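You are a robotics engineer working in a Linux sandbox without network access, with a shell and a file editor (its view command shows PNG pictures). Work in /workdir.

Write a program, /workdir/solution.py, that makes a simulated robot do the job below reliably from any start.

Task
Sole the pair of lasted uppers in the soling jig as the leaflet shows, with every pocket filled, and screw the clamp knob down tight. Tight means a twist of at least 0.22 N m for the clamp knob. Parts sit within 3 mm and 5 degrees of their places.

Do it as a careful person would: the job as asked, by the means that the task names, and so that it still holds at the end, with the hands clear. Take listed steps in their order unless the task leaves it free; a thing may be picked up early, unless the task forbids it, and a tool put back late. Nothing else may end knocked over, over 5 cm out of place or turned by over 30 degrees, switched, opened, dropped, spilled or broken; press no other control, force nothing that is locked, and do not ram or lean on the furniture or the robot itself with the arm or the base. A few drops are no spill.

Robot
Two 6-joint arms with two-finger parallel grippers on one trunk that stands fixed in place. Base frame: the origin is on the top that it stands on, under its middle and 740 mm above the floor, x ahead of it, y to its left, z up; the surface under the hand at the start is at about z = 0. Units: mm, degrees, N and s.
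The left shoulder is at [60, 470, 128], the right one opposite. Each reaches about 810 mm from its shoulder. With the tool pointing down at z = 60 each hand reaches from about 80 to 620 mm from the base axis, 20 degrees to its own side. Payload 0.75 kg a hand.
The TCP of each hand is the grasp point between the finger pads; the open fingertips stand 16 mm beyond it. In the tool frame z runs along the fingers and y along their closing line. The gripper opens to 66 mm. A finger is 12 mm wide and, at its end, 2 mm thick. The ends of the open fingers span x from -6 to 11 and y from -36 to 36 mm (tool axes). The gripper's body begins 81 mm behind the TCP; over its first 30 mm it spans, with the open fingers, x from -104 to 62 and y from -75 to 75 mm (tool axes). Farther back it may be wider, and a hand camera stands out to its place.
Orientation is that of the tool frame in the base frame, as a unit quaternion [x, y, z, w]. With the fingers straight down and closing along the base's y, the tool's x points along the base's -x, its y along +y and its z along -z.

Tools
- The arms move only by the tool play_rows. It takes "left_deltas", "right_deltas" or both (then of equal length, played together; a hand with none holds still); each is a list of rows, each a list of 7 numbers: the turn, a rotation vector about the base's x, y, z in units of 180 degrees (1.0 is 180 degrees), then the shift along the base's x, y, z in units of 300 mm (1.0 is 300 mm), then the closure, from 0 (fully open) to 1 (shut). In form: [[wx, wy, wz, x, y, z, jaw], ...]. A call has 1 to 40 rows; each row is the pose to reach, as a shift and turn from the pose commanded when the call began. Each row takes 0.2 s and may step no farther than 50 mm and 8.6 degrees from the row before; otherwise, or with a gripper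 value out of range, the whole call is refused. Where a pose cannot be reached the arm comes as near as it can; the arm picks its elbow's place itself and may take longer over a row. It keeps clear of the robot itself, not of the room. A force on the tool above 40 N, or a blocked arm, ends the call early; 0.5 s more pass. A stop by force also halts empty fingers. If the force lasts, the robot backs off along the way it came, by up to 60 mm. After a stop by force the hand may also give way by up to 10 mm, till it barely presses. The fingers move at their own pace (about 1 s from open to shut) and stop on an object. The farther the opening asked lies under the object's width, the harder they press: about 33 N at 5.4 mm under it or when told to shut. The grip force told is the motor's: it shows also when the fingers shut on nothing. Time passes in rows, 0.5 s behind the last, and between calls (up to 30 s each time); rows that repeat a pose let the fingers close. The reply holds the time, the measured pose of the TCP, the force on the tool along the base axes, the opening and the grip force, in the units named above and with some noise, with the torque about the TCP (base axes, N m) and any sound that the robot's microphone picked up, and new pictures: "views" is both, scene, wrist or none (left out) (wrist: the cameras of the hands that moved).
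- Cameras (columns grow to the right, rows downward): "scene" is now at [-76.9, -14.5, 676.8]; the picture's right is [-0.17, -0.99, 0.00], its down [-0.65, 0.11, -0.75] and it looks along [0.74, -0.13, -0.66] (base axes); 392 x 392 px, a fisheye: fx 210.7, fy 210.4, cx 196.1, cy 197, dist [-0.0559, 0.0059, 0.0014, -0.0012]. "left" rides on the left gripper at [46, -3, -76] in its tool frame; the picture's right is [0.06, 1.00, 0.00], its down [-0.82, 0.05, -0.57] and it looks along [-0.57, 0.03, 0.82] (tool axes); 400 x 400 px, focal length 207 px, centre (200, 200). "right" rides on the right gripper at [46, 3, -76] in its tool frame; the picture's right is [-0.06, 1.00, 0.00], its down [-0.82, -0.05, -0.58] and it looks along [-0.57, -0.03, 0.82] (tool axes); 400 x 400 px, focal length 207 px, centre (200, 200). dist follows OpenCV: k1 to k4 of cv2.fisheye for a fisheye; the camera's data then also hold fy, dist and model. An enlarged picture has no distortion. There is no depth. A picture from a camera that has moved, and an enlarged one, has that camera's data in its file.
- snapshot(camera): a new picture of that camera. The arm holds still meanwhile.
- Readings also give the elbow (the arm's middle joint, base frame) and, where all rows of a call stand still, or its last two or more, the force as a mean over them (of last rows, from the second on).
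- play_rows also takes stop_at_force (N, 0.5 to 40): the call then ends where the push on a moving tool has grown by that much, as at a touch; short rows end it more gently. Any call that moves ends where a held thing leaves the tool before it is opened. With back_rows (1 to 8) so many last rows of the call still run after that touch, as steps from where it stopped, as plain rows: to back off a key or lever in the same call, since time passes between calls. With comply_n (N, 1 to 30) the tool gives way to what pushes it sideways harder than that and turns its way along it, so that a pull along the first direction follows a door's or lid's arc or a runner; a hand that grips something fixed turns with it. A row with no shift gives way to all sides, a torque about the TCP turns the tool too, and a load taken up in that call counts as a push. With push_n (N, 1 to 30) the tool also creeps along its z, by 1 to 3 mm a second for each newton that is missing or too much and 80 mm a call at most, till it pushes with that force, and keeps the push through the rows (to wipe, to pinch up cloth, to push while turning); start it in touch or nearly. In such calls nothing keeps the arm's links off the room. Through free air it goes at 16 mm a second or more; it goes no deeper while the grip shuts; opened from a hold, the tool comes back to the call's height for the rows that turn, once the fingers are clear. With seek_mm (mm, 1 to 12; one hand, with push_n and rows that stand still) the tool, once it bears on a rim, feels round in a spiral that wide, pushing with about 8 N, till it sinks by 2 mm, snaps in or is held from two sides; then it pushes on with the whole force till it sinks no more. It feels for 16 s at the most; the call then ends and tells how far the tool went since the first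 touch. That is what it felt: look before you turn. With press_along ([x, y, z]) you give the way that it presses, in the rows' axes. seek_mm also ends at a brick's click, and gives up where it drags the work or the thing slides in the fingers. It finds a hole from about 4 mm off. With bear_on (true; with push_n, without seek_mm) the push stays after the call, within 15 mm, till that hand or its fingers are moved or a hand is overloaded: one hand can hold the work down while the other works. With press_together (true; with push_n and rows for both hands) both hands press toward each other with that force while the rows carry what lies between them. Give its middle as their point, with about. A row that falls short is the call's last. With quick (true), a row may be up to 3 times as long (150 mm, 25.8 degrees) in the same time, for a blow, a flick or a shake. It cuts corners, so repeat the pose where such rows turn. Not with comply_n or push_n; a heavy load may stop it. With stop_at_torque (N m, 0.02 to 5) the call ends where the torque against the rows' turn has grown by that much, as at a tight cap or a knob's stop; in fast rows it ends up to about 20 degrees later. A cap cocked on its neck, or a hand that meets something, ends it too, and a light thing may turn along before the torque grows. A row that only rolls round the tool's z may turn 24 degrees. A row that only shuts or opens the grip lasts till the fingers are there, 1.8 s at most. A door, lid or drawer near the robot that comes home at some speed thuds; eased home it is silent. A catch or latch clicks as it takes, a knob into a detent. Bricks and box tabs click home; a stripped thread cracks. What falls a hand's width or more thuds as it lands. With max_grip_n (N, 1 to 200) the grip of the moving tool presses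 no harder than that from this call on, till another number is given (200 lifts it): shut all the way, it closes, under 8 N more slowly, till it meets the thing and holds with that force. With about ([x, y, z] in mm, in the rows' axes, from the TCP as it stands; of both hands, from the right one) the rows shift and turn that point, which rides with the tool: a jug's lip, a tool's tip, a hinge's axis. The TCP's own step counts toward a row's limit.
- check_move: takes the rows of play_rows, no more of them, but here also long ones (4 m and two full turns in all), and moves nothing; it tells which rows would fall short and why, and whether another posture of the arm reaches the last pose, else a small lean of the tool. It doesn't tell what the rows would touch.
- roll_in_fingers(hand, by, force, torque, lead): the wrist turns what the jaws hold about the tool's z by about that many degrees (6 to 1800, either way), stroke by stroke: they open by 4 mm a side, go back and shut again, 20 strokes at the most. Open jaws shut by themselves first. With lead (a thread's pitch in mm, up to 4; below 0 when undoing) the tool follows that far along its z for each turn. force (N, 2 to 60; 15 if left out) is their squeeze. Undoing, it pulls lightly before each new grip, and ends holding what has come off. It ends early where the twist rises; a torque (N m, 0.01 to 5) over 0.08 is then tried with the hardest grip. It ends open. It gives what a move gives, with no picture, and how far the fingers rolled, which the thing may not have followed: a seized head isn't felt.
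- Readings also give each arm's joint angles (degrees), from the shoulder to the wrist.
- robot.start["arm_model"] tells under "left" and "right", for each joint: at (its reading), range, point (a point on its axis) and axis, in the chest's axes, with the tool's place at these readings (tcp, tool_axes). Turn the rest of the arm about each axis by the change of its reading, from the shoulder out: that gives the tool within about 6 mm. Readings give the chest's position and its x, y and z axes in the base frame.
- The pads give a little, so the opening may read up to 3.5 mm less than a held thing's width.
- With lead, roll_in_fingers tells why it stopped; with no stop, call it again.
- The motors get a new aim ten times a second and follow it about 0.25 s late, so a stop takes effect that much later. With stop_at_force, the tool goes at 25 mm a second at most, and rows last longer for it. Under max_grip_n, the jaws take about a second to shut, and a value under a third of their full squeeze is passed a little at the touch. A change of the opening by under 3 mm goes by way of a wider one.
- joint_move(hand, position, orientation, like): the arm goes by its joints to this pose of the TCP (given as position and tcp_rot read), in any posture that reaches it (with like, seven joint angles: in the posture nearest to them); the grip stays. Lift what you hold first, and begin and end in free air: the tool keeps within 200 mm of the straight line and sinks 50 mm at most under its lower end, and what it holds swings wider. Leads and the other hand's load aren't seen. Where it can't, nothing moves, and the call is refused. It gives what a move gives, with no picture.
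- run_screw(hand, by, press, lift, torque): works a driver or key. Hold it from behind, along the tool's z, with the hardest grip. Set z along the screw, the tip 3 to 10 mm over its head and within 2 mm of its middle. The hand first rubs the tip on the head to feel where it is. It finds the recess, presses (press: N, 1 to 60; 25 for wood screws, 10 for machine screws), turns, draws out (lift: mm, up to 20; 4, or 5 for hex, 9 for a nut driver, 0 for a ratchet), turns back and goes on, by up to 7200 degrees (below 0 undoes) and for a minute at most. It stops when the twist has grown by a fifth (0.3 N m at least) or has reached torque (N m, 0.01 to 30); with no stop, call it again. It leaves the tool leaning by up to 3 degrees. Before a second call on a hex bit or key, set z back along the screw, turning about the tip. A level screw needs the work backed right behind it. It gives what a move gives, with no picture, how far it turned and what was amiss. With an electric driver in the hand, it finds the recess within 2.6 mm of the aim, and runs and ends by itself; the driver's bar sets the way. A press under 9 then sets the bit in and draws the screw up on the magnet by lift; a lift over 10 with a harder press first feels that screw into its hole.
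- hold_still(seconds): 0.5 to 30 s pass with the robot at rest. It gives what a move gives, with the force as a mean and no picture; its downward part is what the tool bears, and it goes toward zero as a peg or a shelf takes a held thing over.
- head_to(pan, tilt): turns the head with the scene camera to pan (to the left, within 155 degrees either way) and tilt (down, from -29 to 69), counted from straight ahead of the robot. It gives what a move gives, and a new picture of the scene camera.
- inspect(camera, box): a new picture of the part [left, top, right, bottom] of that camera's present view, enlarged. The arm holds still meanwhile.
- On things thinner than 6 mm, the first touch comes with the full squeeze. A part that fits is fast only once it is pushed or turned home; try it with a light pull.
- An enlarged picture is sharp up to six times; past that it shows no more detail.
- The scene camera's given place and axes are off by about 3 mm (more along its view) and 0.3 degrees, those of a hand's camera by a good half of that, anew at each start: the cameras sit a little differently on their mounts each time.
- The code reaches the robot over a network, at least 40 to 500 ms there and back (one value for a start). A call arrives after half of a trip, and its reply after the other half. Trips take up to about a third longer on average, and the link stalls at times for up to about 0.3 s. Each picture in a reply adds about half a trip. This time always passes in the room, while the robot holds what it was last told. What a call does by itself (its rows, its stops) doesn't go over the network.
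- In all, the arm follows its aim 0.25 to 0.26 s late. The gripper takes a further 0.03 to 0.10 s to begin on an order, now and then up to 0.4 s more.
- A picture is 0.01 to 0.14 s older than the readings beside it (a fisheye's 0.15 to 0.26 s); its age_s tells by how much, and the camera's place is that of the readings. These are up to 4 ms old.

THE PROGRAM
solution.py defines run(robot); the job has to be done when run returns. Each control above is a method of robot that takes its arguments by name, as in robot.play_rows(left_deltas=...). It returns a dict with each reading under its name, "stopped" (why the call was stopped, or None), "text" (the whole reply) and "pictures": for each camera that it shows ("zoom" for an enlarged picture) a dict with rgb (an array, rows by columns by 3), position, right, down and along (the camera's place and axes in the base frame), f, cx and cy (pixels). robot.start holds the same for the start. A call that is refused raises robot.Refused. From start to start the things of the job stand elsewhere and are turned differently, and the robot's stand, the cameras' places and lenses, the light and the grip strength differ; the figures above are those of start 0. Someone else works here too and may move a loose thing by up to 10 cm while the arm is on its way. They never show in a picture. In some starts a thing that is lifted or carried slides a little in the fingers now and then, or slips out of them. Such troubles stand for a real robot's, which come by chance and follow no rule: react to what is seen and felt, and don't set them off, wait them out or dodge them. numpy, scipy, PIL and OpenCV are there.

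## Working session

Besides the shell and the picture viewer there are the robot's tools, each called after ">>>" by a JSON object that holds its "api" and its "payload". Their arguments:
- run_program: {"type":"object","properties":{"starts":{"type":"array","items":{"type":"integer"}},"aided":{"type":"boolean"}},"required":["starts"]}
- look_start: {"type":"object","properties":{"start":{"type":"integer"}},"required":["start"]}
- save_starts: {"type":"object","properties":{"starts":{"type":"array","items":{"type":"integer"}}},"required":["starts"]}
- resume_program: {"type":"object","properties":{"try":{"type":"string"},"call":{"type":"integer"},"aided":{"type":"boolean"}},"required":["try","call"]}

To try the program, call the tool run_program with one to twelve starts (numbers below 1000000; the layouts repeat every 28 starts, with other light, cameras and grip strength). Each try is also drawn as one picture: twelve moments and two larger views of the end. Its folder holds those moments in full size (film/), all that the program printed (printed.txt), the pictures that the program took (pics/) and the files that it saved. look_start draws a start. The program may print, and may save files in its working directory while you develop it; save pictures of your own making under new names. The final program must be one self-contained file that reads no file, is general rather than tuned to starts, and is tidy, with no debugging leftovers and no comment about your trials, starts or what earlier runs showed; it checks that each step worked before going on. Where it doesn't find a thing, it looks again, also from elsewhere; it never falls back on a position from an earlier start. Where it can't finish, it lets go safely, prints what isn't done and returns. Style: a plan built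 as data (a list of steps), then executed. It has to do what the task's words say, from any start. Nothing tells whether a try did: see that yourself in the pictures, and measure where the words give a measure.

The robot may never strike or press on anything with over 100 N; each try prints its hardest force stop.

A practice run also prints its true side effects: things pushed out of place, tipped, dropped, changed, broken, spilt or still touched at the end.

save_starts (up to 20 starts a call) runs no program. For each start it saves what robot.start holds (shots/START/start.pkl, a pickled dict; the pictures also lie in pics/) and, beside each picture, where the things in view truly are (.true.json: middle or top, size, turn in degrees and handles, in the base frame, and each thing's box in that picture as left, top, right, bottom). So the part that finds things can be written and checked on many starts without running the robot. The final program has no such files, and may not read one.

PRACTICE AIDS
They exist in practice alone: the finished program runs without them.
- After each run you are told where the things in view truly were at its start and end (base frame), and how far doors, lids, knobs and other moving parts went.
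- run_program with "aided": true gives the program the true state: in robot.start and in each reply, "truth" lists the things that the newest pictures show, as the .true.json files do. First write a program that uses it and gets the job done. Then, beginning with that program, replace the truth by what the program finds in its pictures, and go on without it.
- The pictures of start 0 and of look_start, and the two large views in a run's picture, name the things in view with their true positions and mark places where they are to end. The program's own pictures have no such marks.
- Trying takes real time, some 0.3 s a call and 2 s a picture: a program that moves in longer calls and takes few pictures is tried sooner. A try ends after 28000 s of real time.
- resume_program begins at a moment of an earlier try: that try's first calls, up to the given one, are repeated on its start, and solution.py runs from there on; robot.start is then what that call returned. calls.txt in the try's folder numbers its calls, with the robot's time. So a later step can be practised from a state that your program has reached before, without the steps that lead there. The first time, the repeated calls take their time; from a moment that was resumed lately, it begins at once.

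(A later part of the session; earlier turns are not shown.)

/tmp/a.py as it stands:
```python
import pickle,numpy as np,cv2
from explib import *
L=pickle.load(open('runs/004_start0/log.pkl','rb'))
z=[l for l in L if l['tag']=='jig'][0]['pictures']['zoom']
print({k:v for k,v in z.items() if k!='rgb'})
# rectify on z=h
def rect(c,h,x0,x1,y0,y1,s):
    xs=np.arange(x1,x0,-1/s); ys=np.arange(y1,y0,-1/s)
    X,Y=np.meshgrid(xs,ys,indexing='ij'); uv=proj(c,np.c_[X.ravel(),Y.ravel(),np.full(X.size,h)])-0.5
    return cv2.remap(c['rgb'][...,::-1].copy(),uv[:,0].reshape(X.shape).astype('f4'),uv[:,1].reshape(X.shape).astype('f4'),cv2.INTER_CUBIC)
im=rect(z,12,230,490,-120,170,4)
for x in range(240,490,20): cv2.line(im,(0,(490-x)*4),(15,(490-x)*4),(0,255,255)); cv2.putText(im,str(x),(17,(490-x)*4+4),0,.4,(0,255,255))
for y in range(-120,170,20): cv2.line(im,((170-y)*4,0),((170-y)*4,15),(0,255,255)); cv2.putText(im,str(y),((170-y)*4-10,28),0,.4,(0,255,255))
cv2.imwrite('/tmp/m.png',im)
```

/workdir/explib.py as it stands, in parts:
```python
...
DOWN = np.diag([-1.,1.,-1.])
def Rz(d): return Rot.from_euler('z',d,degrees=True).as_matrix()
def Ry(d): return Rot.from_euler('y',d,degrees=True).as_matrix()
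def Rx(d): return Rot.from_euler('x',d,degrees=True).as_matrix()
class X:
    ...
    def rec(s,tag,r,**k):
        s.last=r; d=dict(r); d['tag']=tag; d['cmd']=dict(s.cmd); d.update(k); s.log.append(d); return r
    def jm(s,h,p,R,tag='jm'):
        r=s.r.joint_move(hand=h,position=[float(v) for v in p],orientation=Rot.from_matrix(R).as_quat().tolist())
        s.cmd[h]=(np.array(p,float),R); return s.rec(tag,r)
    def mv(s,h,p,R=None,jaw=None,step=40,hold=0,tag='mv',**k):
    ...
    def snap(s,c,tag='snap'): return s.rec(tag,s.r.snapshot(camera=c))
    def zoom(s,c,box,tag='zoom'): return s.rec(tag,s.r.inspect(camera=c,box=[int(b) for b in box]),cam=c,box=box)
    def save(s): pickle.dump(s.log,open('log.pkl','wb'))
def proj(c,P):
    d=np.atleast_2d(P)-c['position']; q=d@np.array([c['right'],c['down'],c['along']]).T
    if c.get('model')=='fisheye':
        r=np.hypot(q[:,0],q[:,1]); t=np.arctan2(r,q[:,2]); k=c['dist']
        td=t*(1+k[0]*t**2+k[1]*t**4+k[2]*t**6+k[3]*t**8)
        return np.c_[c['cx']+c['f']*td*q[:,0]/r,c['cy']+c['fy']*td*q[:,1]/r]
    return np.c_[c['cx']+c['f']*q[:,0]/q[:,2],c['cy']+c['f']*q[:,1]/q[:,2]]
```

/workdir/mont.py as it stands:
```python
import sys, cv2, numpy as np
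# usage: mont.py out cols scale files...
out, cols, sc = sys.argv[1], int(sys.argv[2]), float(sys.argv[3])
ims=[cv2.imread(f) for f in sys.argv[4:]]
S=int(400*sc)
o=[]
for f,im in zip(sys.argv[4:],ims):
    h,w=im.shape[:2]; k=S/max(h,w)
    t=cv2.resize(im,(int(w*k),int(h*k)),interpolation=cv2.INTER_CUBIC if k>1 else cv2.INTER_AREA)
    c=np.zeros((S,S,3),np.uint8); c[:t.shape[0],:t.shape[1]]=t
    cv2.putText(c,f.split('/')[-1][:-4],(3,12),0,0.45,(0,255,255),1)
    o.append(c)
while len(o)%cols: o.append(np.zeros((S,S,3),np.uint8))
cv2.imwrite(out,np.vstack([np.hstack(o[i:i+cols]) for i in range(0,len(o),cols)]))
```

View /tmp/m.png

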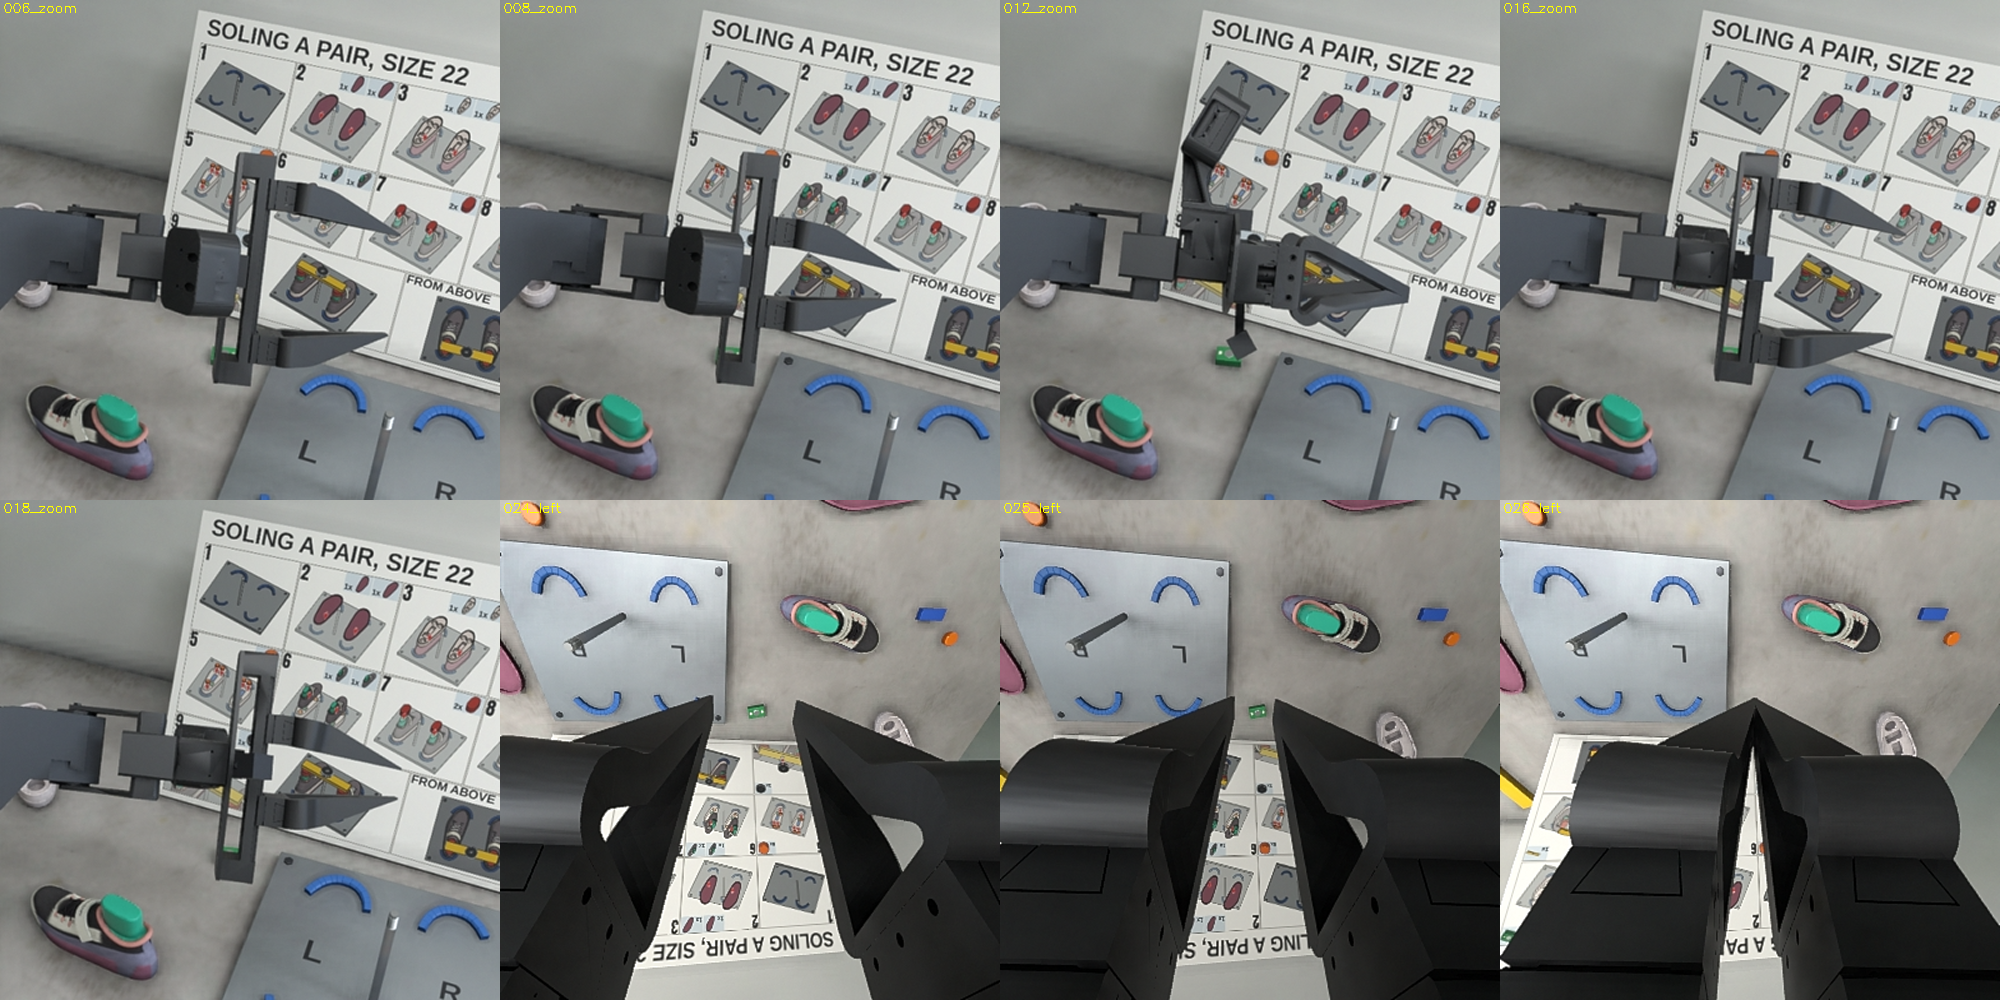

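```bash
cd /workdir; echo $PYTHONPATH; cp /tmp/a.py a.py; python3 a.py
```

```text
{'position': array([-90.2,   3.7, 655. ]), 'right': array([ 0.0524, -0.9986,  0.    ]), 'down': array([-0.8383, -0.044 , -0.5434]), 'along': array([ 0.5426,  0.0285, -0.8395]), 'f': 878.2, 'cx': 200.6, 'cy': 231.8, 'age_s': 0.213}
```

View /tmp/m.png

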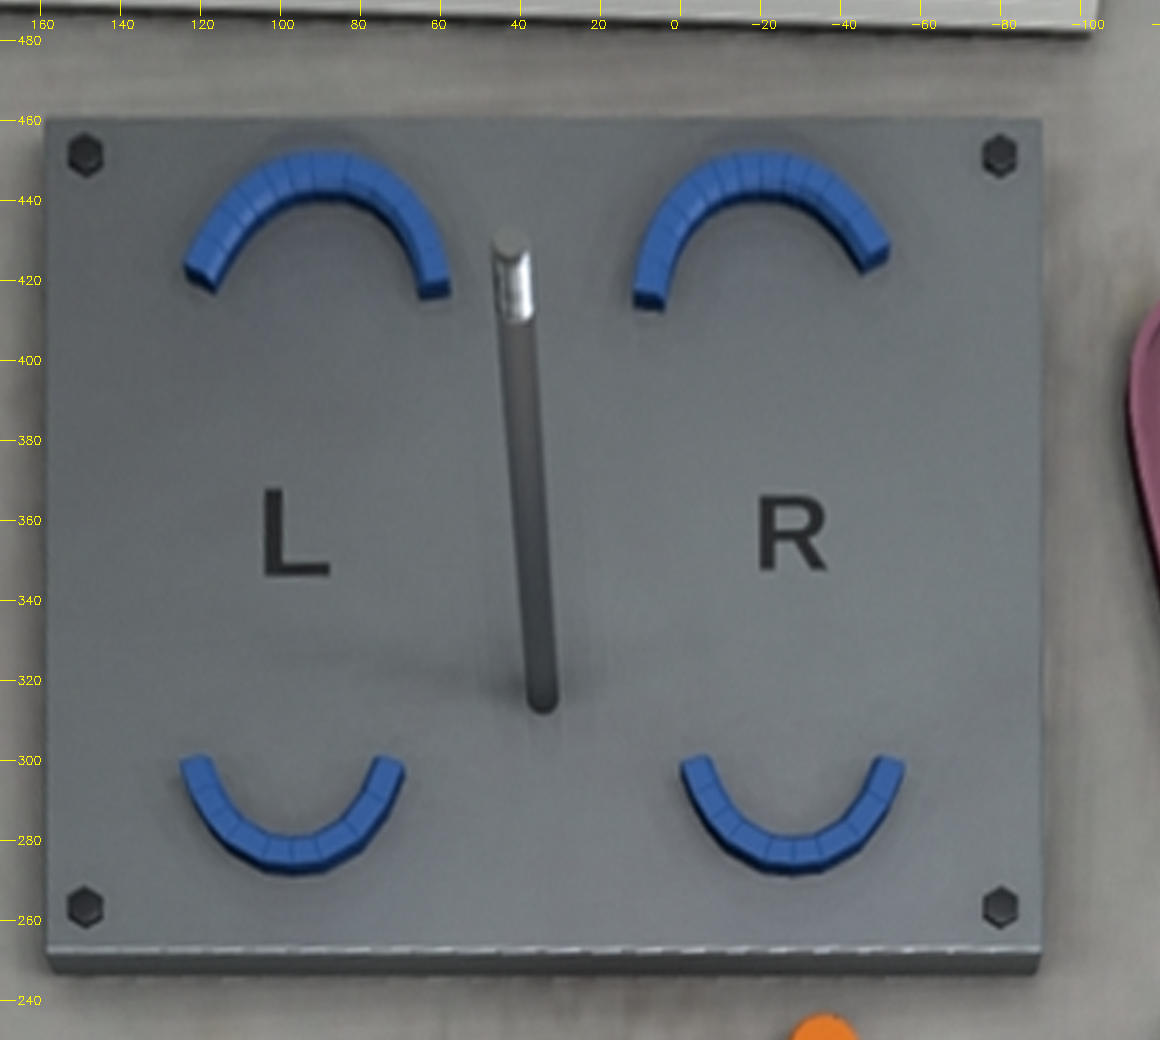

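```bash
cd /workdir; cat > kin.py <<'EOF'
import numpy as np
from scipy.spatial.transform import Rotation as Rot
def rx(a): c,s=np.cos(a),np.sin(a); return np.array([[1,0,0],[0,c,-s],[0,s,c]])
def ry(a): c,s=np.cos(a),np.sin(a); return np.array([[c,0,s],[0,1,0],[-s,0,c]])
def rz(a): c,s=np.cos(a),np.sin(a); return np.array([[c,-s,0],[s,c,0],[0,0,1]])
L1=np.hypot(300,59.55); A1=np.arctan2(59.55,300); L2=300.; L3=199.8
SH={'left':np.array([60,470,128.]),'right':np.array([60,-470,128.])}
SG={'left':np.array([-1,1,1,-1,1,-1.]),'right':np.ones(6)}
def fk(h,qd,full=False):
    q=np.radians(qd)*SG[h]
    R1=rz(q[0]); e=SH[h]+R1@ry(q[1]+A1)@[0,0,L1]; R3=R1@ry(q[1]+q[2]); w=e+R3@[0,0,L2]
    R=R3@rz(q[3])@ry(q[4])@rz(q[5]); p=w+R@[0,0,L3]
    return (p,R,e,w) if full else (p,R)
def ik(h,p,R):
    w=p-R[:,2]*L3-SH[h]; q1=np.arctan2(w[1],w[0]); r=np.hypot(w[0],w[1]); d=np.linalg.norm(w)
    if d>L1+L2: return None
    a=np.arccos((L1**2+d*d-L2**2)/(2*L1*d)); b=np.arccos((L2**2+d*d-L1**2)/(2*L2*d)); t=np.arctan2(r,w[2])
    q2=t-a-A1; q3=t+b-q2
    M=(rz(q1)@ry(q2+q3)).T@R
    q5=np.arccos(np.clip(M[2,2],-1,1)); q4=np.arctan2(M[1,2],M[0,2]); q6=np.arctan2(M[2,1],-M[2,0])
    return np.degrees([q1,q2,q3,q4,q5,q6])*SG[h]
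def rd(l,h): return np.array(l[h+'_position']),Rot.from_quat(l[h+'_tcp_rot']).as_matrix(),np.array(l[h+'_joint angles'])[[0,1,3,4,5,6]]
EOF
cat > a.py <<'EOF'
import pickle
from kin import *
np.set_printoptions(precision=2,suppress=True,linewidth=200)
for run,h in(('006','left'),('005','right')):
  L=pickle.load(open(f'runs/{run}_start0/log.pkl','rb')); qp=None
  for l in L:
    if l['tag'] in('mv','prec','jm') or l['tag'][:2]=='w_':
        p,R,q=rd(l,h); p2,R2=fk(h,q); qc=ik(h,*l['cmd'][h]); qi=ik(h,p,R)
        if qc is None: continue
        if l['tag']!='mv':print(l['tag'],(p2-p).round(1),(qi-q).round(1),'q',q,'q-cmd',qi-qc,'dq',(q-qp).round(1) if qp is not None else '')
        qp=q
EOF
python3 a.py
```

```text
jm [-0.2  0.4 -0. ] [ 0.   0.1 -0.1 -0.  -0.  -0. ] q [ 49.   -1.3  76.   -0.1 106.   49. ] q-cmd [ 0.07  0.04 -0.07 -0.17  0.04  0.02] dq 
jm [0.3 0.  0.5] [  0.    0.    0.1 180.2  73.1 179.9] q [ 45.5  -5.6 123.6 -48.8 -36.5  -5.2] q-cmd [ 0.21  1.78 -0.    0.33 -0.41 -0.46] dq [  -3.5   -4.3   47.6  -48.7 -142.5  -54.2]
jm [ 0.2 -0.1 -0.4] [   0.    -0.1    0.   180.1   73.8 -179.9] q [ 45.4  -5.8 123.9 -49.2 -36.9  84.8] q-cmd [ 0.11  1.48  0.24 -0.14 -0.14 -0.3 ] dq [-0.1  0.   0.1 -0.1 -0.2 89.6]
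jm [0.3 0.1 0. ] [   0.1   -0.     0.   180.1   74.  -180. ] q [ 45.3  -5.9 123.9 -49.3 -37.  174.7] q-cmd [ 0.04  1.42  0.23 -0.27 -0.07 -0.46] dq [ 0.   0.   0.   0.1  0.2 89.6]
jm [-0.  -0.2 -0.3] [-0.  -0.1  0.  -0.  -0.   0.1] q [ 52.9  10.7  63.4   0.1 106.6  53.2] q-cmd [-0.24  0.17  0.88  0.09 -0.41  0.13] dq [   7.6   16.7  -60.5   49.   143.6 -121.9]
prec [ 0.3  0.2 -0.5] [ 0.1 -0.  -0.  -0.1  0.1  0.1] q [48.1 34.  68.4  0.2 78.  48.1] q-cmd [-0.    0.04 -0.02  0.11  0.37 -0.02] dq [ 0.   0.1  0.1  0.  -0.1  0. ]
prec [ 0.2 -0.  -0.2] [ 0.   0.  -0.1 -0.   0.1 -0. ] q [48.1 34.  68.4  0.2 78.  48.1] q-cmd [-0.06  0.1  -0.05  0.19  0.43 -0.1 ] dq [0. 0. 0. 0. 0. 0.]
prec [-0.1  0.2  0.1] [ 0.   0.  -0.  -0.1 -0.   0. ] q [48.1 34.1 68.5  0.2 78.  48.1] q-cmd [0.04 0.07 0.33 0.11 0.16 0.02] dq [0.  0.1 0.1 0.  0.  0. ]
prec [-0.2  0.2 -0.3] [-0.  -0.  -0.   0.  -0.1  0. ] q [48.1 34.4 68.5  0.2 78.  48. ] q-cmd [0.08 0.17 0.61 0.21 0.02 0.04] dq [ 0.   0.3  0.   0.   0.  -0.1]
prec [-0.  -0.1  0.2] [ 0.  -0.   0.  -0.1 -0.1 -0. ] q [48.  34.6 68.3  0.2 78.  48. ] q-cmd [ 0.09  0.24  0.71  0.13 -0.07  0.06] dq [-0.1  0.2 -0.2  0.   0.   0. ]
prec [-0.3  0.1 -0.8] [ 0.  -0.1 -0.  -0.1 -0.   0.1] q [48.  34.7 68.3  0.2 78.  47.9] q-cmd [ 0.16  0.14  0.88  0.13 -0.13  0.13] dq [ 0.   0.1  0.   0.   0.  -0.1]
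prec [-0.2 -0.2 -0.7] [ 0.  -0.1  0.1 -0.1 -0.1 -0. ] q [47.9 34.9 68.1  0.2 78.  47.9] q-cmd [ 0.14  0.13  1.07  0.13 -0.31  0.11] dq [-0.1  0.2 -0.2  0.   0.   0. ]
prec [-0.  -0.4 -0.4] [-0.  -0.1  0.1 -0.1 -0.  -0. ] q [47.8 35.  67.9  0.2 78.  47.8] q-cmd [ 0.12  0.12  1.13  0.13 -0.36  0.09] dq [-0.1  0.1 -0.2  0.   0.  -0.1]
prec [-0.2 -0.3 -0.5] [-0.  -0.  -0.  -0.1  0.   0.1] q [47.8 35.  67.9  0.2 78.  47.8] q-cmd [ 0.02  0.31  0.77  0.13 -0.2   0.11] dq [0. 0. 0. 0. 0. 0.]
prec [-0.3 -0.2  0.1] [-0.   0.   0.  -0.1 -0.   0.1] q [47.8 35.  67.8  0.2 78.1 47.8] q-cmd [-0.05  0.5   0.43  0.13 -0.05  0.03] dq [ 0.   0.  -0.1  0.   0.1  0. ]
prec [-0.3 -0.2  0.2] [-0.   0.   0.  -0.1 -0.   0.1] q [47.8 35.  67.8  0.2 78.1 47.8] q-cmd [-0.14  0.66  0.18  0.13  0.04 -0.05] dq [0. 0. 0. 0. 0. 0.]
prec [-0.2 -0.5  0.5] [-0.   0.   0.  -0.1  0.   0. ] q [48.  35.  67.9  0.2 77.9 47.9] q-cmd [-0.13  0.98 -0.21  0.13  0.11 -0.16] dq [ 0.2  0.   0.1  0.  -0.2  0.1]
prec [-0.3 -0.3 -0.7] [-0.  -0.1  0.1 -0.1 -0.   0. ] q [48.1 35.1 68.5  0.2 77.7 48. ] q-cmd [-0.19  1.22 -0.09  0.15  0.08 -0.22] dq [ 0.1  0.1  0.6  0.  -0.2  0.1]
prec [-0.   0.1 -0.5] [ 0.1 -0.  -0.  -0.1  0.   0. ] q [48.2 35.1 68.8  0.2 77.6 48.2] q-cmd [-0.18  1.59 -0.39  0.08  0.26 -0.2 ] dq [ 0.1  0.   0.3  0.  -0.1  0.2]
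prec [ 0.  -0.4 -0.1] [ 0.  -0.2  0.3 -0.1 -0.2  0.1] q [48.4 35.1 69.5  0.2 77.3 48.3] q-cmd [-0.2   1.74  0.13  0.11 -0.09 -0.22] dq [ 0.2  0.   0.7  0.  -0.3  0.1]
prec [ 0.   0.1 -0.3] [ 0.  -0.1  0.2  0.  -0.2  0.1] q [48.4 35.1 69.8  0.1 77.2 48.3] q-cmd [-0.12  1.94  0.03  0.12 -0.04 -0.15] dq [ 0.   0.   0.3 -0.1 -0.1  0. ]
prec [-0.3  0.2 -0.6] [ 0.  -0.  -0.1 -0.  -0.   0.1] q [48.4 35.1 70.1  0.1 77.1 48.3] q-cmd [-0.04  2.19 -0.15  0.05  0.15 -0.05] dq [ 0.   0.   0.3  0.  -0.1  0. ]
prec [-0.2  0.2 -0. ] [ 0.   0.1 -0.1 -0.   0.1  0.1] q [48.4 35.  70.7  0.1 76.8 48.3] q-cmd [ 0.11  2.5  -0.14  0.07  0.16  0.09] dq [ 0.  -0.1  0.6  0.  -0.3  0. ]
prec [0.2 0.1 0.1] [ 0.   0.  -0.1 -0.   0.1  0. ] q [48.3 34.8 71.4  0.1 76.4 48.3] q-cmd [0.18 2.6  0.05 0.08 0.02 0.16] dq [-0.1 -0.2  0.7  0.  -0.4  0. ]
prec [ 0.1  0.1 -0.1] [ 0.   0.  -0.1 -0.   0.1  0. ] q [48.1 34.5 71.8  0.1 76.3 48.1] q-cmd [ 0.14  2.61 -0.11  0.07  0.17  0.12] dq [-0.2 -0.3  0.4  0.  -0.1 -0.2]
prec [0.1 0.1 0.2] [ 0.   0.1 -0.1 -0.   0.1  0.1] q [48.1 34.4 71.9  0.1 76.3 48.1] q-cmd [-0.02  2.22  0.54  0.07 -0.09  0.07] dq [ 0.  -0.1  0.1  0.   0.   0. ]
prec [ 0.5 -0.   0.2] [ 0.1 -0.   0.1 -0.1 -0.   0. ] q [48.1 34.4 71.5  0.1 76.4 48.1] q-cmd [-0.14  1.82  0.84  0.05 -0.3  -0.15] dq [ 0.   0.  -0.4  0.   0.1  0. ]
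prec [-0.   0.  -0.2] [-0.  -0.1  0.1  0.  -0.1  0.1] q [48.3 34.4 71.2  0.1 76.6 48.2] q-cmd [-0.16  1.45  1.1   0.12 -0.44 -0.19] dq [ 0.2  0.  -0.3  0.   0.2  0.1]
prec [-0.3 -0.2 -0.4] [-0.1 -0.1  0.1  0.  -0.1  0. ] q [48.5 34.4 70.8  0.1 76.7 48.4] q-cmd [-0.15  1.11  1.26  0.11 -0.59 -0.18] dq [ 0.2  0.  -0.4  0.   0.1  0.2]
prec [ 0.1  0.3 -0.6] [ 0.1 -0.  -0.  -0.1  0.   0.1] q [48.6 34.4 70.3  0.1 76.9 48.6] q-cmd [-0.08  0.84  1.19  0.02 -0.48 -0.09] dq [ 0.1  0.  -0.5  0.   0.2  0.2]
prec [ 0.   0.4 -0.4] [ 0.1 -0.  -0.1 -0.1  0.   0.1] q [48.6 34.4 70.2  0.1 77.  48.6] q-cmd [-0.09  0.78  0.83  0.02 -0.07 -0.09] dq [ 0.   0.  -0.1  0.   0.1  0. ]
prec [ 0.4  0.5 -0.4] [ 0.1 -0.  -0.1 -0.   0.1  0.1] q [48.6 34.4 70.2  0.1 76.7 48.6] q-cmd [-0.07  0.68  0.61  0.09  0.   -0.09] dq [ 0.   0.   0.   0.  -0.3  0. ]
prec [-0.4 -0.1 -0.4] [-0.  -0.1  0.1 -0.  -0.1  0.1] q [48.7 34.4 70.2  0.1 76.5 48.6] q-cmd [-0.08  0.51  0.52  0.06 -0.06 -0.09] dq [ 0.1  0.   0.   0.  -0.2  0. ]
prec [-0.2  0.  -0.1] [-0.  -0.   0.   0.  -0.1  0. ] q [48.7 34.4 70.2  0.1 76.2 48.6] q-cmd [-0.08  0.45  0.29  0.13 -0.01 -0.11] dq [ 0.   0.   0.   0.  -0.3  0. ]
prec [-0.1 -0.2 -0.4] [-0.  -0.  -0.   0.   0.1  0. ] q [48.7 34.5 70.4  0.1 75.5 48.6] q-cmd [-0.08  0.27 -0.07  0.11  0.2  -0.11] dq [ 0.   0.1  0.2  0.  -0.7  0. ]
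prec [-0.5  0.1 -0.8] [-0.   0.  -0.2  0.   0.2  0. ] q [48.7 34.8 70.8  0.1 74.8 48.6] q-cmd [-0.09  0.36 -0.38  0.11  0.41 -0.12] dq [ 0.   0.3  0.4  0.  -0.7  0. ]
prec [-0.3 -0.1 -0.4] [-0.  -0.  -0.1  0.   0.1  0. ] q [48.7 34.8 70.8  0.1 74.8 48.6] q-cmd [-0.09  0.44 -0.04  0.11 -0.   -0.12] dq [0. 0. 0. 0. 0. 0.]
prec [-0.3  0.2 -0.6] [ 0.  -0.  -0.1 -0.1 -0.   0.1] q [48.7 34.8 70.9  0.1 74.9 48.6] q-cmd [-0.04  0.52  0.28  0.03 -0.31 -0.05] dq [0.  0.  0.1 0.  0.1 0. ]
prec [-0.1  0.  -0.3] [ 0.  -0.1  0.1 -0.1 -0.2  0.1] q [48.7 34.8 70.9  0.1 75.1 48.6] q-cmd [-0.03  0.56  0.67  0.04 -0.58 -0.05] dq [0.  0.  0.  0.  0.2 0. ]
prec [-0.2  0.  -0.4] [-0.  -0.  -0.   0.1 -0.   0. ] q [48.7 34.8 70.9  0.1 75.4 48.6] q-cmd [-0.09  0.74  0.72  0.15 -0.42 -0.13] dq [0.  0.  0.  0.  0.3 0. ]
prec [-0.1  0.1 -0.2] [-0.   0.  -0.1  0.   0.1  0.1] q [48.7 34.8 70.6  0.1 76.2 48.6] q-cmd [-0.05  1.06  0.88  0.11 -0.32 -0.08] dq [ 0.   0.  -0.3  0.   0.8  0. ]
prec [-0.  -0.1 -0.6] [-0.  -0.1  0.1  0.1 -0.1  0. ] q [48.7 34.8 69.9  0.1 77.1 48.6] q-cmd [-0.09  1.16  0.92  0.19 -0.39 -0.14] dq [ 0.   0.  -0.7  0.   0.9  0. ]
jm [-0.3 -0.2 -0.7] [-0.   0.  -0.2 -0.   0.   0.1] q [ 60.9  23.6  46.7   0.  110.6  60.7] q-cmd [ 0.03  0.08 -0.14 -0.06  0.17  0.01] dq 
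jm [ 0.2  0.1 -0.3] [ 0.1 -0.1 -0.  -0.1  0.   0. ] q [  0.3 -38.  109.    0.2 110.    0.5] q-cmd [ 0.35  0.92 -0.32  0.13  0.31  0.51] dq [-60.6 -61.6  62.3   0.2  -0.6 -60.2]
w_rout [-0.4  0.1 -0.2] [-0.  -0.1  0.  -0.  -0.1  0.1] q [41.6 29.4 67.9  8.2 97.9 34.1] q-cmd [-0.06  2.55 -0.3  -0.14  0.31  0.37] dq [  0.1   0.5  19.1  -0.6 -17.6  -2.6]
w_rout [ 0.  -0.1  0.3] [ 0.   0.1 -0.  -0.1  0.   0.1] q [ 41.4 -11.4 125.3  10.   42.6 -22.4] q-cmd [ 0.36 -0.03  0.17 -0.54 -0.04  0.87] dq [  0.    2.9  17.2   2.5 -21.7  -4.1]
w_rmid [-0.3  0.1 -0.2] [ 0.  -0.1  0.1 -0.1 -0.1  0. ] q [29.9 20.5 76.1  4.1 98.7 15.1] q-cmd [ 0.07  0.61 -0.03  0.18  0.06  0.2 ] dq [  0.    0.3  13.5   0.1 -13.7  -0.6]
w_rmid [-0.1 -0.1  0.2] [ 0.   0.  -0.  -0.  -0.   0.1] q [ 13.4 -14.7 125.4  23.3  55.8 -62.6] q-cmd [ 0.29  0.22 -0.33 -0.51  0.27  0.6 ] dq [ -0.2   2.2  15.2   3.9 -17.6  -8. ]
w_rup [-0.2 -0.   0.2] [-0.  -0.   0.   0.  -0.1 -0.1] q [ 11.1  -2.3 102.    3.7  95.1  14.8] q-cmd [ 0.16  0.32 -0.51 -0.12  0.4   0.  ] dq [-0.1  1.1  8.2 -0.2 -9.6 -0.3]
w_rup [ 0.1  0.1 -0. ] [-0.1 -0.1  0.   0.1  0.   0. ] q [-15.7 -38.5 138.2  23.   69.4 -67.7] q-cmd [ 0.14 -0.43  0.14 -0.42  0.07  0.54] dq [ -0.1  -0.4  13.7   1.6 -13.2  -5.6]
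w_knob [-0.7 -0.1 -0.3] [-0.1 -0.  -0.1  0.   0.  -0.1] q [ 53.   13.9 101.6  12.2  74.4  48.8] q-cmd [ 0.04  0.17 -0.13 -0.17  0.24  0.23] dq [  0.3   5.8  22.2   0.3 -27.7  -5.2]
w_knob [-0.2 -0.1 -0.3] [-0.  -0.  -0.1  0.   0.  -0. ] q [ 67.7 -10.3 134.9 -13.7  32.7  27.7] q-cmd [-0.31  0.02 -0.15  0.5   0.53 -0.73] dq [ -0.2   8.5  23.   -5.4 -32.5   7. ]
w_light [-0.5 -0.2 -0.1] [-0.   0.1 -0.1 -0.   0.1  0.1] q [ 46.4   8.3 112.5  11.2  70.2  41.5] q-cmd [ 0.3   0.13 -0.19 -0.26  0.19  0.43] dq [ -0.1   8.3  22.6   0.6 -30.6  -5.3]
w_light [-0.  -0.1 -0.1] [-0.  -0.   0.   0.  -0.1  0.1] q [ 59.3 -17.8 144.5  -7.8  29.   15. ] q-cmd [ 0.18 -0.6   0.29  0.27  0.38 -0.26] dq [  0.1   9.7  26.4  -3.6 -37.5   4.1]
w_cap [0.1 0.2 0.3] [ 0.  -0.   0.1 -0.  -0.1  0.1] q [ 64.5   1.8 117.7  14.4  68.   58.2] q-cmd [-0.17 -0.28  0.08 -0.28  0.48  0.15] dq [ -0.2   7.3  21.6   1.1 -28.4  -6.7]
w_cap [-0.5  0.1  0.1] [-0.1  0.  -0.   0.   0.  -0.1] q [ 91.4 -18.4 142.2 -25.5  40.   58.8] q-cmd [-0.23 -0.58  0.19  0.64  0.49 -0.7 ] dq [  0.4   8.   24.6  -9.1 -31.9  14.4]
w_bar [ 0.5 -0.4  0.4] [0.1 0.  0.1 0.  0.  0.1] q [ 12.    4.8 109.9  36.5  53.4 -83.9] q-cmd [  0.58 -19.89  32.77  13.33 -12.83 -18.09] dq [ -0.1   3.1  15.4   6.4 -17.1 -12.7]
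```

```bash
cd /workdir; cat explib.py kin.py > solution.py; cat >> solution.py <<'EOF'
CAM={'left':np.array([46,-3,-76.]),'right':np.array([46,3,-76.])}
def run(robot):
    x=X(robot); rng=np.random.default_rng(1)
    x.jm('left',[200,470,300],DOWN); x.jm('right',[200,-470,300],DOWN)
    r=x.rec('head',robot.head_to(pan=0,tilt=57)); c=r['pictures']['scene']
    u,v=proj(c,[380,0,10])[0]
    x.zoom('scene',[u-55,v-55,u+55,v+55],tag='jig')
    z=x.last['pictures']['zoom']; im=z['rgb'].astype(int)
    m=(im[...,2]-im[...,0]>60)&(im[...,2]-im[...,1]>30); vv,uu=np.nonzero(m)
    d=np.c_[(uu-z['cx'])/z['f'],(vv-z['cy'])/z['f'],np.ones(len(uu))]@np.array([z['right'],z['down'],z['along']])
    P=z['position']+d*((14-z['position'][2])/d[:,2])[:,None]; J=np.median(P,0); J[0]=np.percentile(P[:,0],[10,90]).mean(); J[1]=np.percentile(P[:,1],[10,90]).mean(); print(J)
    u,v=proj(c,J)[0]; x.zoom('scene',[u-42,v-42,u+42,v+42],tag='jig')
    for h,sg in(('left',1),('right',-1)):
        poses=[]
        while len(poses)<22:
            T=J+[*rng.uniform(-40,40,2),0]; dist=rng.uniform(280,420)
            R=Rx(rng.uniform(-30,30))@Ry(rng.uniform(-30,30))@Rz(rng.uniform(-180,180))@DOWN
            a=np.radians(rng.uniform(3,20)); b=np.radians(rng.uniform(-15,15)); d=R@np.array([-np.sin(a),np.sin(b),np.cos(a)])
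            p=T-d*dist-R@CAM[h]; q=ik(h,p,R)
            if q is None or p[2]<235 or p[0]>430 or p[0]<200 or q[2]<35 or q[4]>120 or q[4]<25 or abs(q[3])>70 or abs(q[5])>165: continue
            poses.append((q[5],p,R,q))
        poses.sort(key=lambda a:a[0])
        for i,(_,p,R,q) in enumerate(poses):
            try: x.jm(h,p,R)
            except robot.Refused as e: print(e); continue
            x.snap(h,tag='cal_'+h)
            if i%5==0:
                for s in (1,-1):
                    p2,R2=fk(h,q+s*np.array([2,-4,4,4,4,4])); x.mv(h,p2,R2); x.mv(h,p,R,hold=1,views='wrist',tag='cal_'+h)
        x.jm(h,[200,470*sg,300],DOWN)
    x.save()
EOF
```

```text
(no output)
```

>>> {"api": "run_program", "payload": {"starts": [0,5,12]}}

```text
start 0: the program ran to its end; ended at 153 s after 135 calls; force stops 0; side effects: none; picture: runs/007_start0/film.png
truly, at the start (base frame, mm): left outsole middle [169.0, 303.0, 5.0], turned -84.0 degrees; left midsole middle [506.0, 463.0, 11.0], turned 36.0 degrees; lasted left upper middle [311.0, 294.0, 41.0], turned 77.0 degrees; cushion pad middle [191.0, -60.0, 5.0], turned -138.0 degrees; cushion pad middle [321.0, 474.0, 5.0], turned -79.0 degrees; heel light middle [445.0, 204.0, 5.0], turned 13.0 degrees; arch shank middle [292.0, 429.0, 5.0], turned 92.0 degrees; press cap middle [174.0, 69.0, 9.0], turned -106.0 degrees; right outsole middle [348.0, -154.0, 5.0], turned 8.0 degrees; right midsole middle [381.0, -260.0, 11.0], turned 15.0 degrees; lasted right upper middle [319.0, -397.0, 41.0], turned -4.0 degrees; cushion pad middle [232.0, -40.0, 5.0], turned -152.0 degrees; cushion pad middle [250.0, -296.0, 5.0], turned 46.0 degrees; heel light middle [233.0, -208.0, 5.0], turned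 122.0 degrees; arch shank middle [271.0, -474.0, 5.0], turned -98.0 degrees; press cap middle [125.0, -168.0, 9.0], turned 60.0 degrees
truly, at the end (base frame, mm): left outsole middle [169.0, 303.0, 5.0], turned -84.0 degrees; left midsole middle [506.0, 463.0, 11.0], turned 36.0 degrees; lasted left upper middle [311.0, 294.0, 41.0], turned 77.0 degrees; cushion pad middle [191.0, -60.0, 5.0], turned -138.0 degrees; cushion pad middle [321.0, 474.0, 5.0], turned -79.0 degrees; heel light middle [445.0, 204.0, 5.0], turned 13.0 degrees; arch shank middle [292.0, 429.0, 5.0], turned 92.0 degrees; press cap middle [174.0, 69.0, 9.0], turned -106.0 degrees; right outsole middle [348.0, -154.0, 5.0], turned 8.0 degrees; right midsole middle [381.0, -260.0, 11.0], turned 15.0 degrees; lasted right upper middle [319.0, -397.0, 41.0], turned -4.0 degrees; cushion pad middle [232.0, -40.0, 5.0], turned -152.0 degrees; cushion pad middle [250.0, -296.0, 5.0], turned 46.0 degrees; heel light middle [233.0, -208.0, 5.0], turned 122.0 degrees; arch shank middle [271.0, -474.0, 5.0], turned -98.0 degrees; press cap middle [125.0, -168.0, 9.0], turned 60.0 degrees
[362.15348669  36.13862536  14.        ]

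start 5: the program ran to its end; ended at 141 s after 135 calls; force stops 0; side effects: none; picture: runs/007_start5/film.png
truly, at the start (base frame, mm): left outsole middle [432.0, 189.0, 5.0], turned 2.0 degrees; left midsole middle [448.0, 334.0, 11.0], turned -3.0 degrees; lasted left upper middle [502.0, 467.0, 41.0], turned 148.0 degrees; cushion pad middle [273.0, -79.0, 5.0], turned 105.0 degrees; cushion pad middle [296.0, 247.0, 5.0], turned 27.0 degrees; cushion pad middle [321.0, 157.0, 5.0], turned -59.0 degrees; heel light middle [266.0, 137.0, 5.0], turned 117.0 degrees; arch shank middle [352.0, 399.0, 5.0], turned 174.0 degrees; press cap middle [267.0, 345.0, 9.0], turned 155.0 degrees; right outsole middle [412.0, -210.0, 5.0], turned -178.0 degrees; right midsole middle [574.0, -318.0, 11.0], turned 17.0 degrees; lasted right upper middle [423.0, -505.0, 41.0], turned -45.0 degrees; cushion pad middle [251.0, -137.0, 5.0], turned 81.0 degrees; cushion pad middle [224.0, -242.0, 5.0], turned -35.0 degrees; heel light middle [179.0, -344.0, 5.0], turned 28.0 degrees; press cap middle [155.0, -60.0, 9.0], turned -33.0 degrees
truly, at the end (base frame, mm): left outsole middle [432.0, 189.0, 5.0], turned 2.0 degrees; left midsole middle [448.0, 334.0, 11.0], turned -3.0 degrees; lasted left upper middle [502.0, 467.0, 41.0], turned 148.0 degrees; cushion pad middle [273.0, -79.0, 5.0], turned 105.0 degrees; cushion pad middle [321.0, 157.0, 5.0], turned -59.0 degrees; heel light middle [266.0, 137.0, 5.0], turned 117.0 degrees; press cap middle [267.0, 345.0, 9.0], turned 155.0 degrees; right outsole middle [412.0, -210.0, 5.0], turned -178.0 degrees; right midsole middle [574.0, -318.0, 11.0], turned 17.0 degrees; lasted right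 upper middle [423.0, -505.0, 41.0], turned -45.0 degrees; cushion pad middle [251.0, -137.0, 5.0], turned 81.0 degrees; cushion pad middle [224.0, -242.0, 5.0], turned -35.0 degrees; cushion pad middle [392.0, -345.0, 5.0], turned 133.0 degrees; heel light middle [179.0, -344.0, 5.0], turned 28.0 degrees; arch shank middle [435.0, -353.0, 5.0], turned 105.0 degrees; press cap middle [155.0, -60.0, 9.0], turned -33.0 degrees
[411.90257269 -19.58174543  14.        ]

start 12: the program ran to its end; ended at 138 s after 135 calls; force stops 0; side effects: none; picture: runs/007_start12/film.png
truly, at the start (base frame, mm): left outsole middle [422.0, 166.0, 5.0], turned -6.0 degrees; left midsole middle [161.0, 279.0, 11.0], turned -90.0 degrees; lasted left upper middle [498.0, 326.0, 41.0], turned 57.0 degrees; cushion pad middle [332.0, 256.0, 5.0], turned 36.0 degrees; cushion pad middle [374.0, 353.0, 5.0], turned 122.0 degrees; cushion pad middle [243.0, 29.0, 5.0], turned 176.0 degrees; heel light middle [395.0, 246.0, 5.0], turned 160.0 degrees; arch shank middle [292.0, 192.0, 5.0], turned -127.0 degrees; press cap middle [246.0, 263.0, 9.0], turned 108.0 degrees; right outsole middle [399.0, -200.0, 5.0], turned 3.0 degrees; right midsole middle [415.0, -298.0, 11.0], turned -7.0 degrees; lasted right upper middle [342.0, -488.0, 41.0], turned 76.0 degrees; cushion pad middle [306.0, -373.0, 5.0], turned 123.0 degrees; cushion pad middle [215.0, -343.0, 5.0], turned -29.0 degrees; heel light middle [273.0, -203.0, 5.0], turned 178.0 degrees; press cap middle [115.0, 92.0, 9.0], turned 122.0 degrees
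truly, at the end (base frame, mm): left outsole middle [422.0, 166.0, 5.0], turned -6.0 degrees; left midsole middle [161.0, 279.0, 11.0], turned -90.0 degrees; lasted left upper middle [498.0, 326.0, 41.0], turned 57.0 degrees; cushion pad middle [332.0, 256.0, 5.0], turned 36.0 degrees; cushion pad middle [374.0, 353.0, 5.0], turned 122.0 degrees; cushion pad middle [243.0, 29.0, 5.0], turned 176.0 degrees; heel light middle [395.0, 246.0, 5.0], turned 160.0 degrees; arch shank middle [292.0, 192.0, 5.0], turned -127.0 degrees; press cap middle [246.0, 263.0, 9.0], turned 108.0 degrees; right outsole middle [399.0, -200.0, 5.0], turned 3.0 degrees; right midsole middle [415.0, -298.0, 11.0], turned -7.0 degrees; lasted right upper middle [342.0, -488.0, 41.0], turned 76.0 degrees; cushion pad middle [306.0, -373.0, 5.0], turned 123.0 degrees; cushion pad middle [177.0, -403.0, 5.0], turned -77.0 degrees; cushion pad middle [215.0, -343.0, 5.0], turned -29.0 degrees; heel light middle [273.0, -203.0, 5.0], turned 178.0 degrees
[398.60260974  50.59520375  14.        ]
```

```bash
cd /workdir; ls runs; P=runs/007_start0/pics; python3 mont.py /tmp/m.png 6 0.8 $(ls $P/*left.png | head -25 | tail -24)
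```

```text
002_start1
003_start0
004_start0
005_start0
006_start0
007_start0
007_start12
007_start5
```

```bash
cd /workdir; python3 - <<'EOF'
import cv2,numpy as np
P='runs/004_start0/pics/'
def crop(f,x,y,w): return cv2.resize(cv2.imread(P+f)[y:y+w,x:x+w],(600,600),interpolation=cv2.INTER_CUBIC)
cv2.imwrite('/tmp/m.png',np.hstack([crop('018_left.png',138,45,100),crop('021_left.png',115,165,110),crop('016_left.png',35,5,130)]))
EOF
```

```text
(no output)
```

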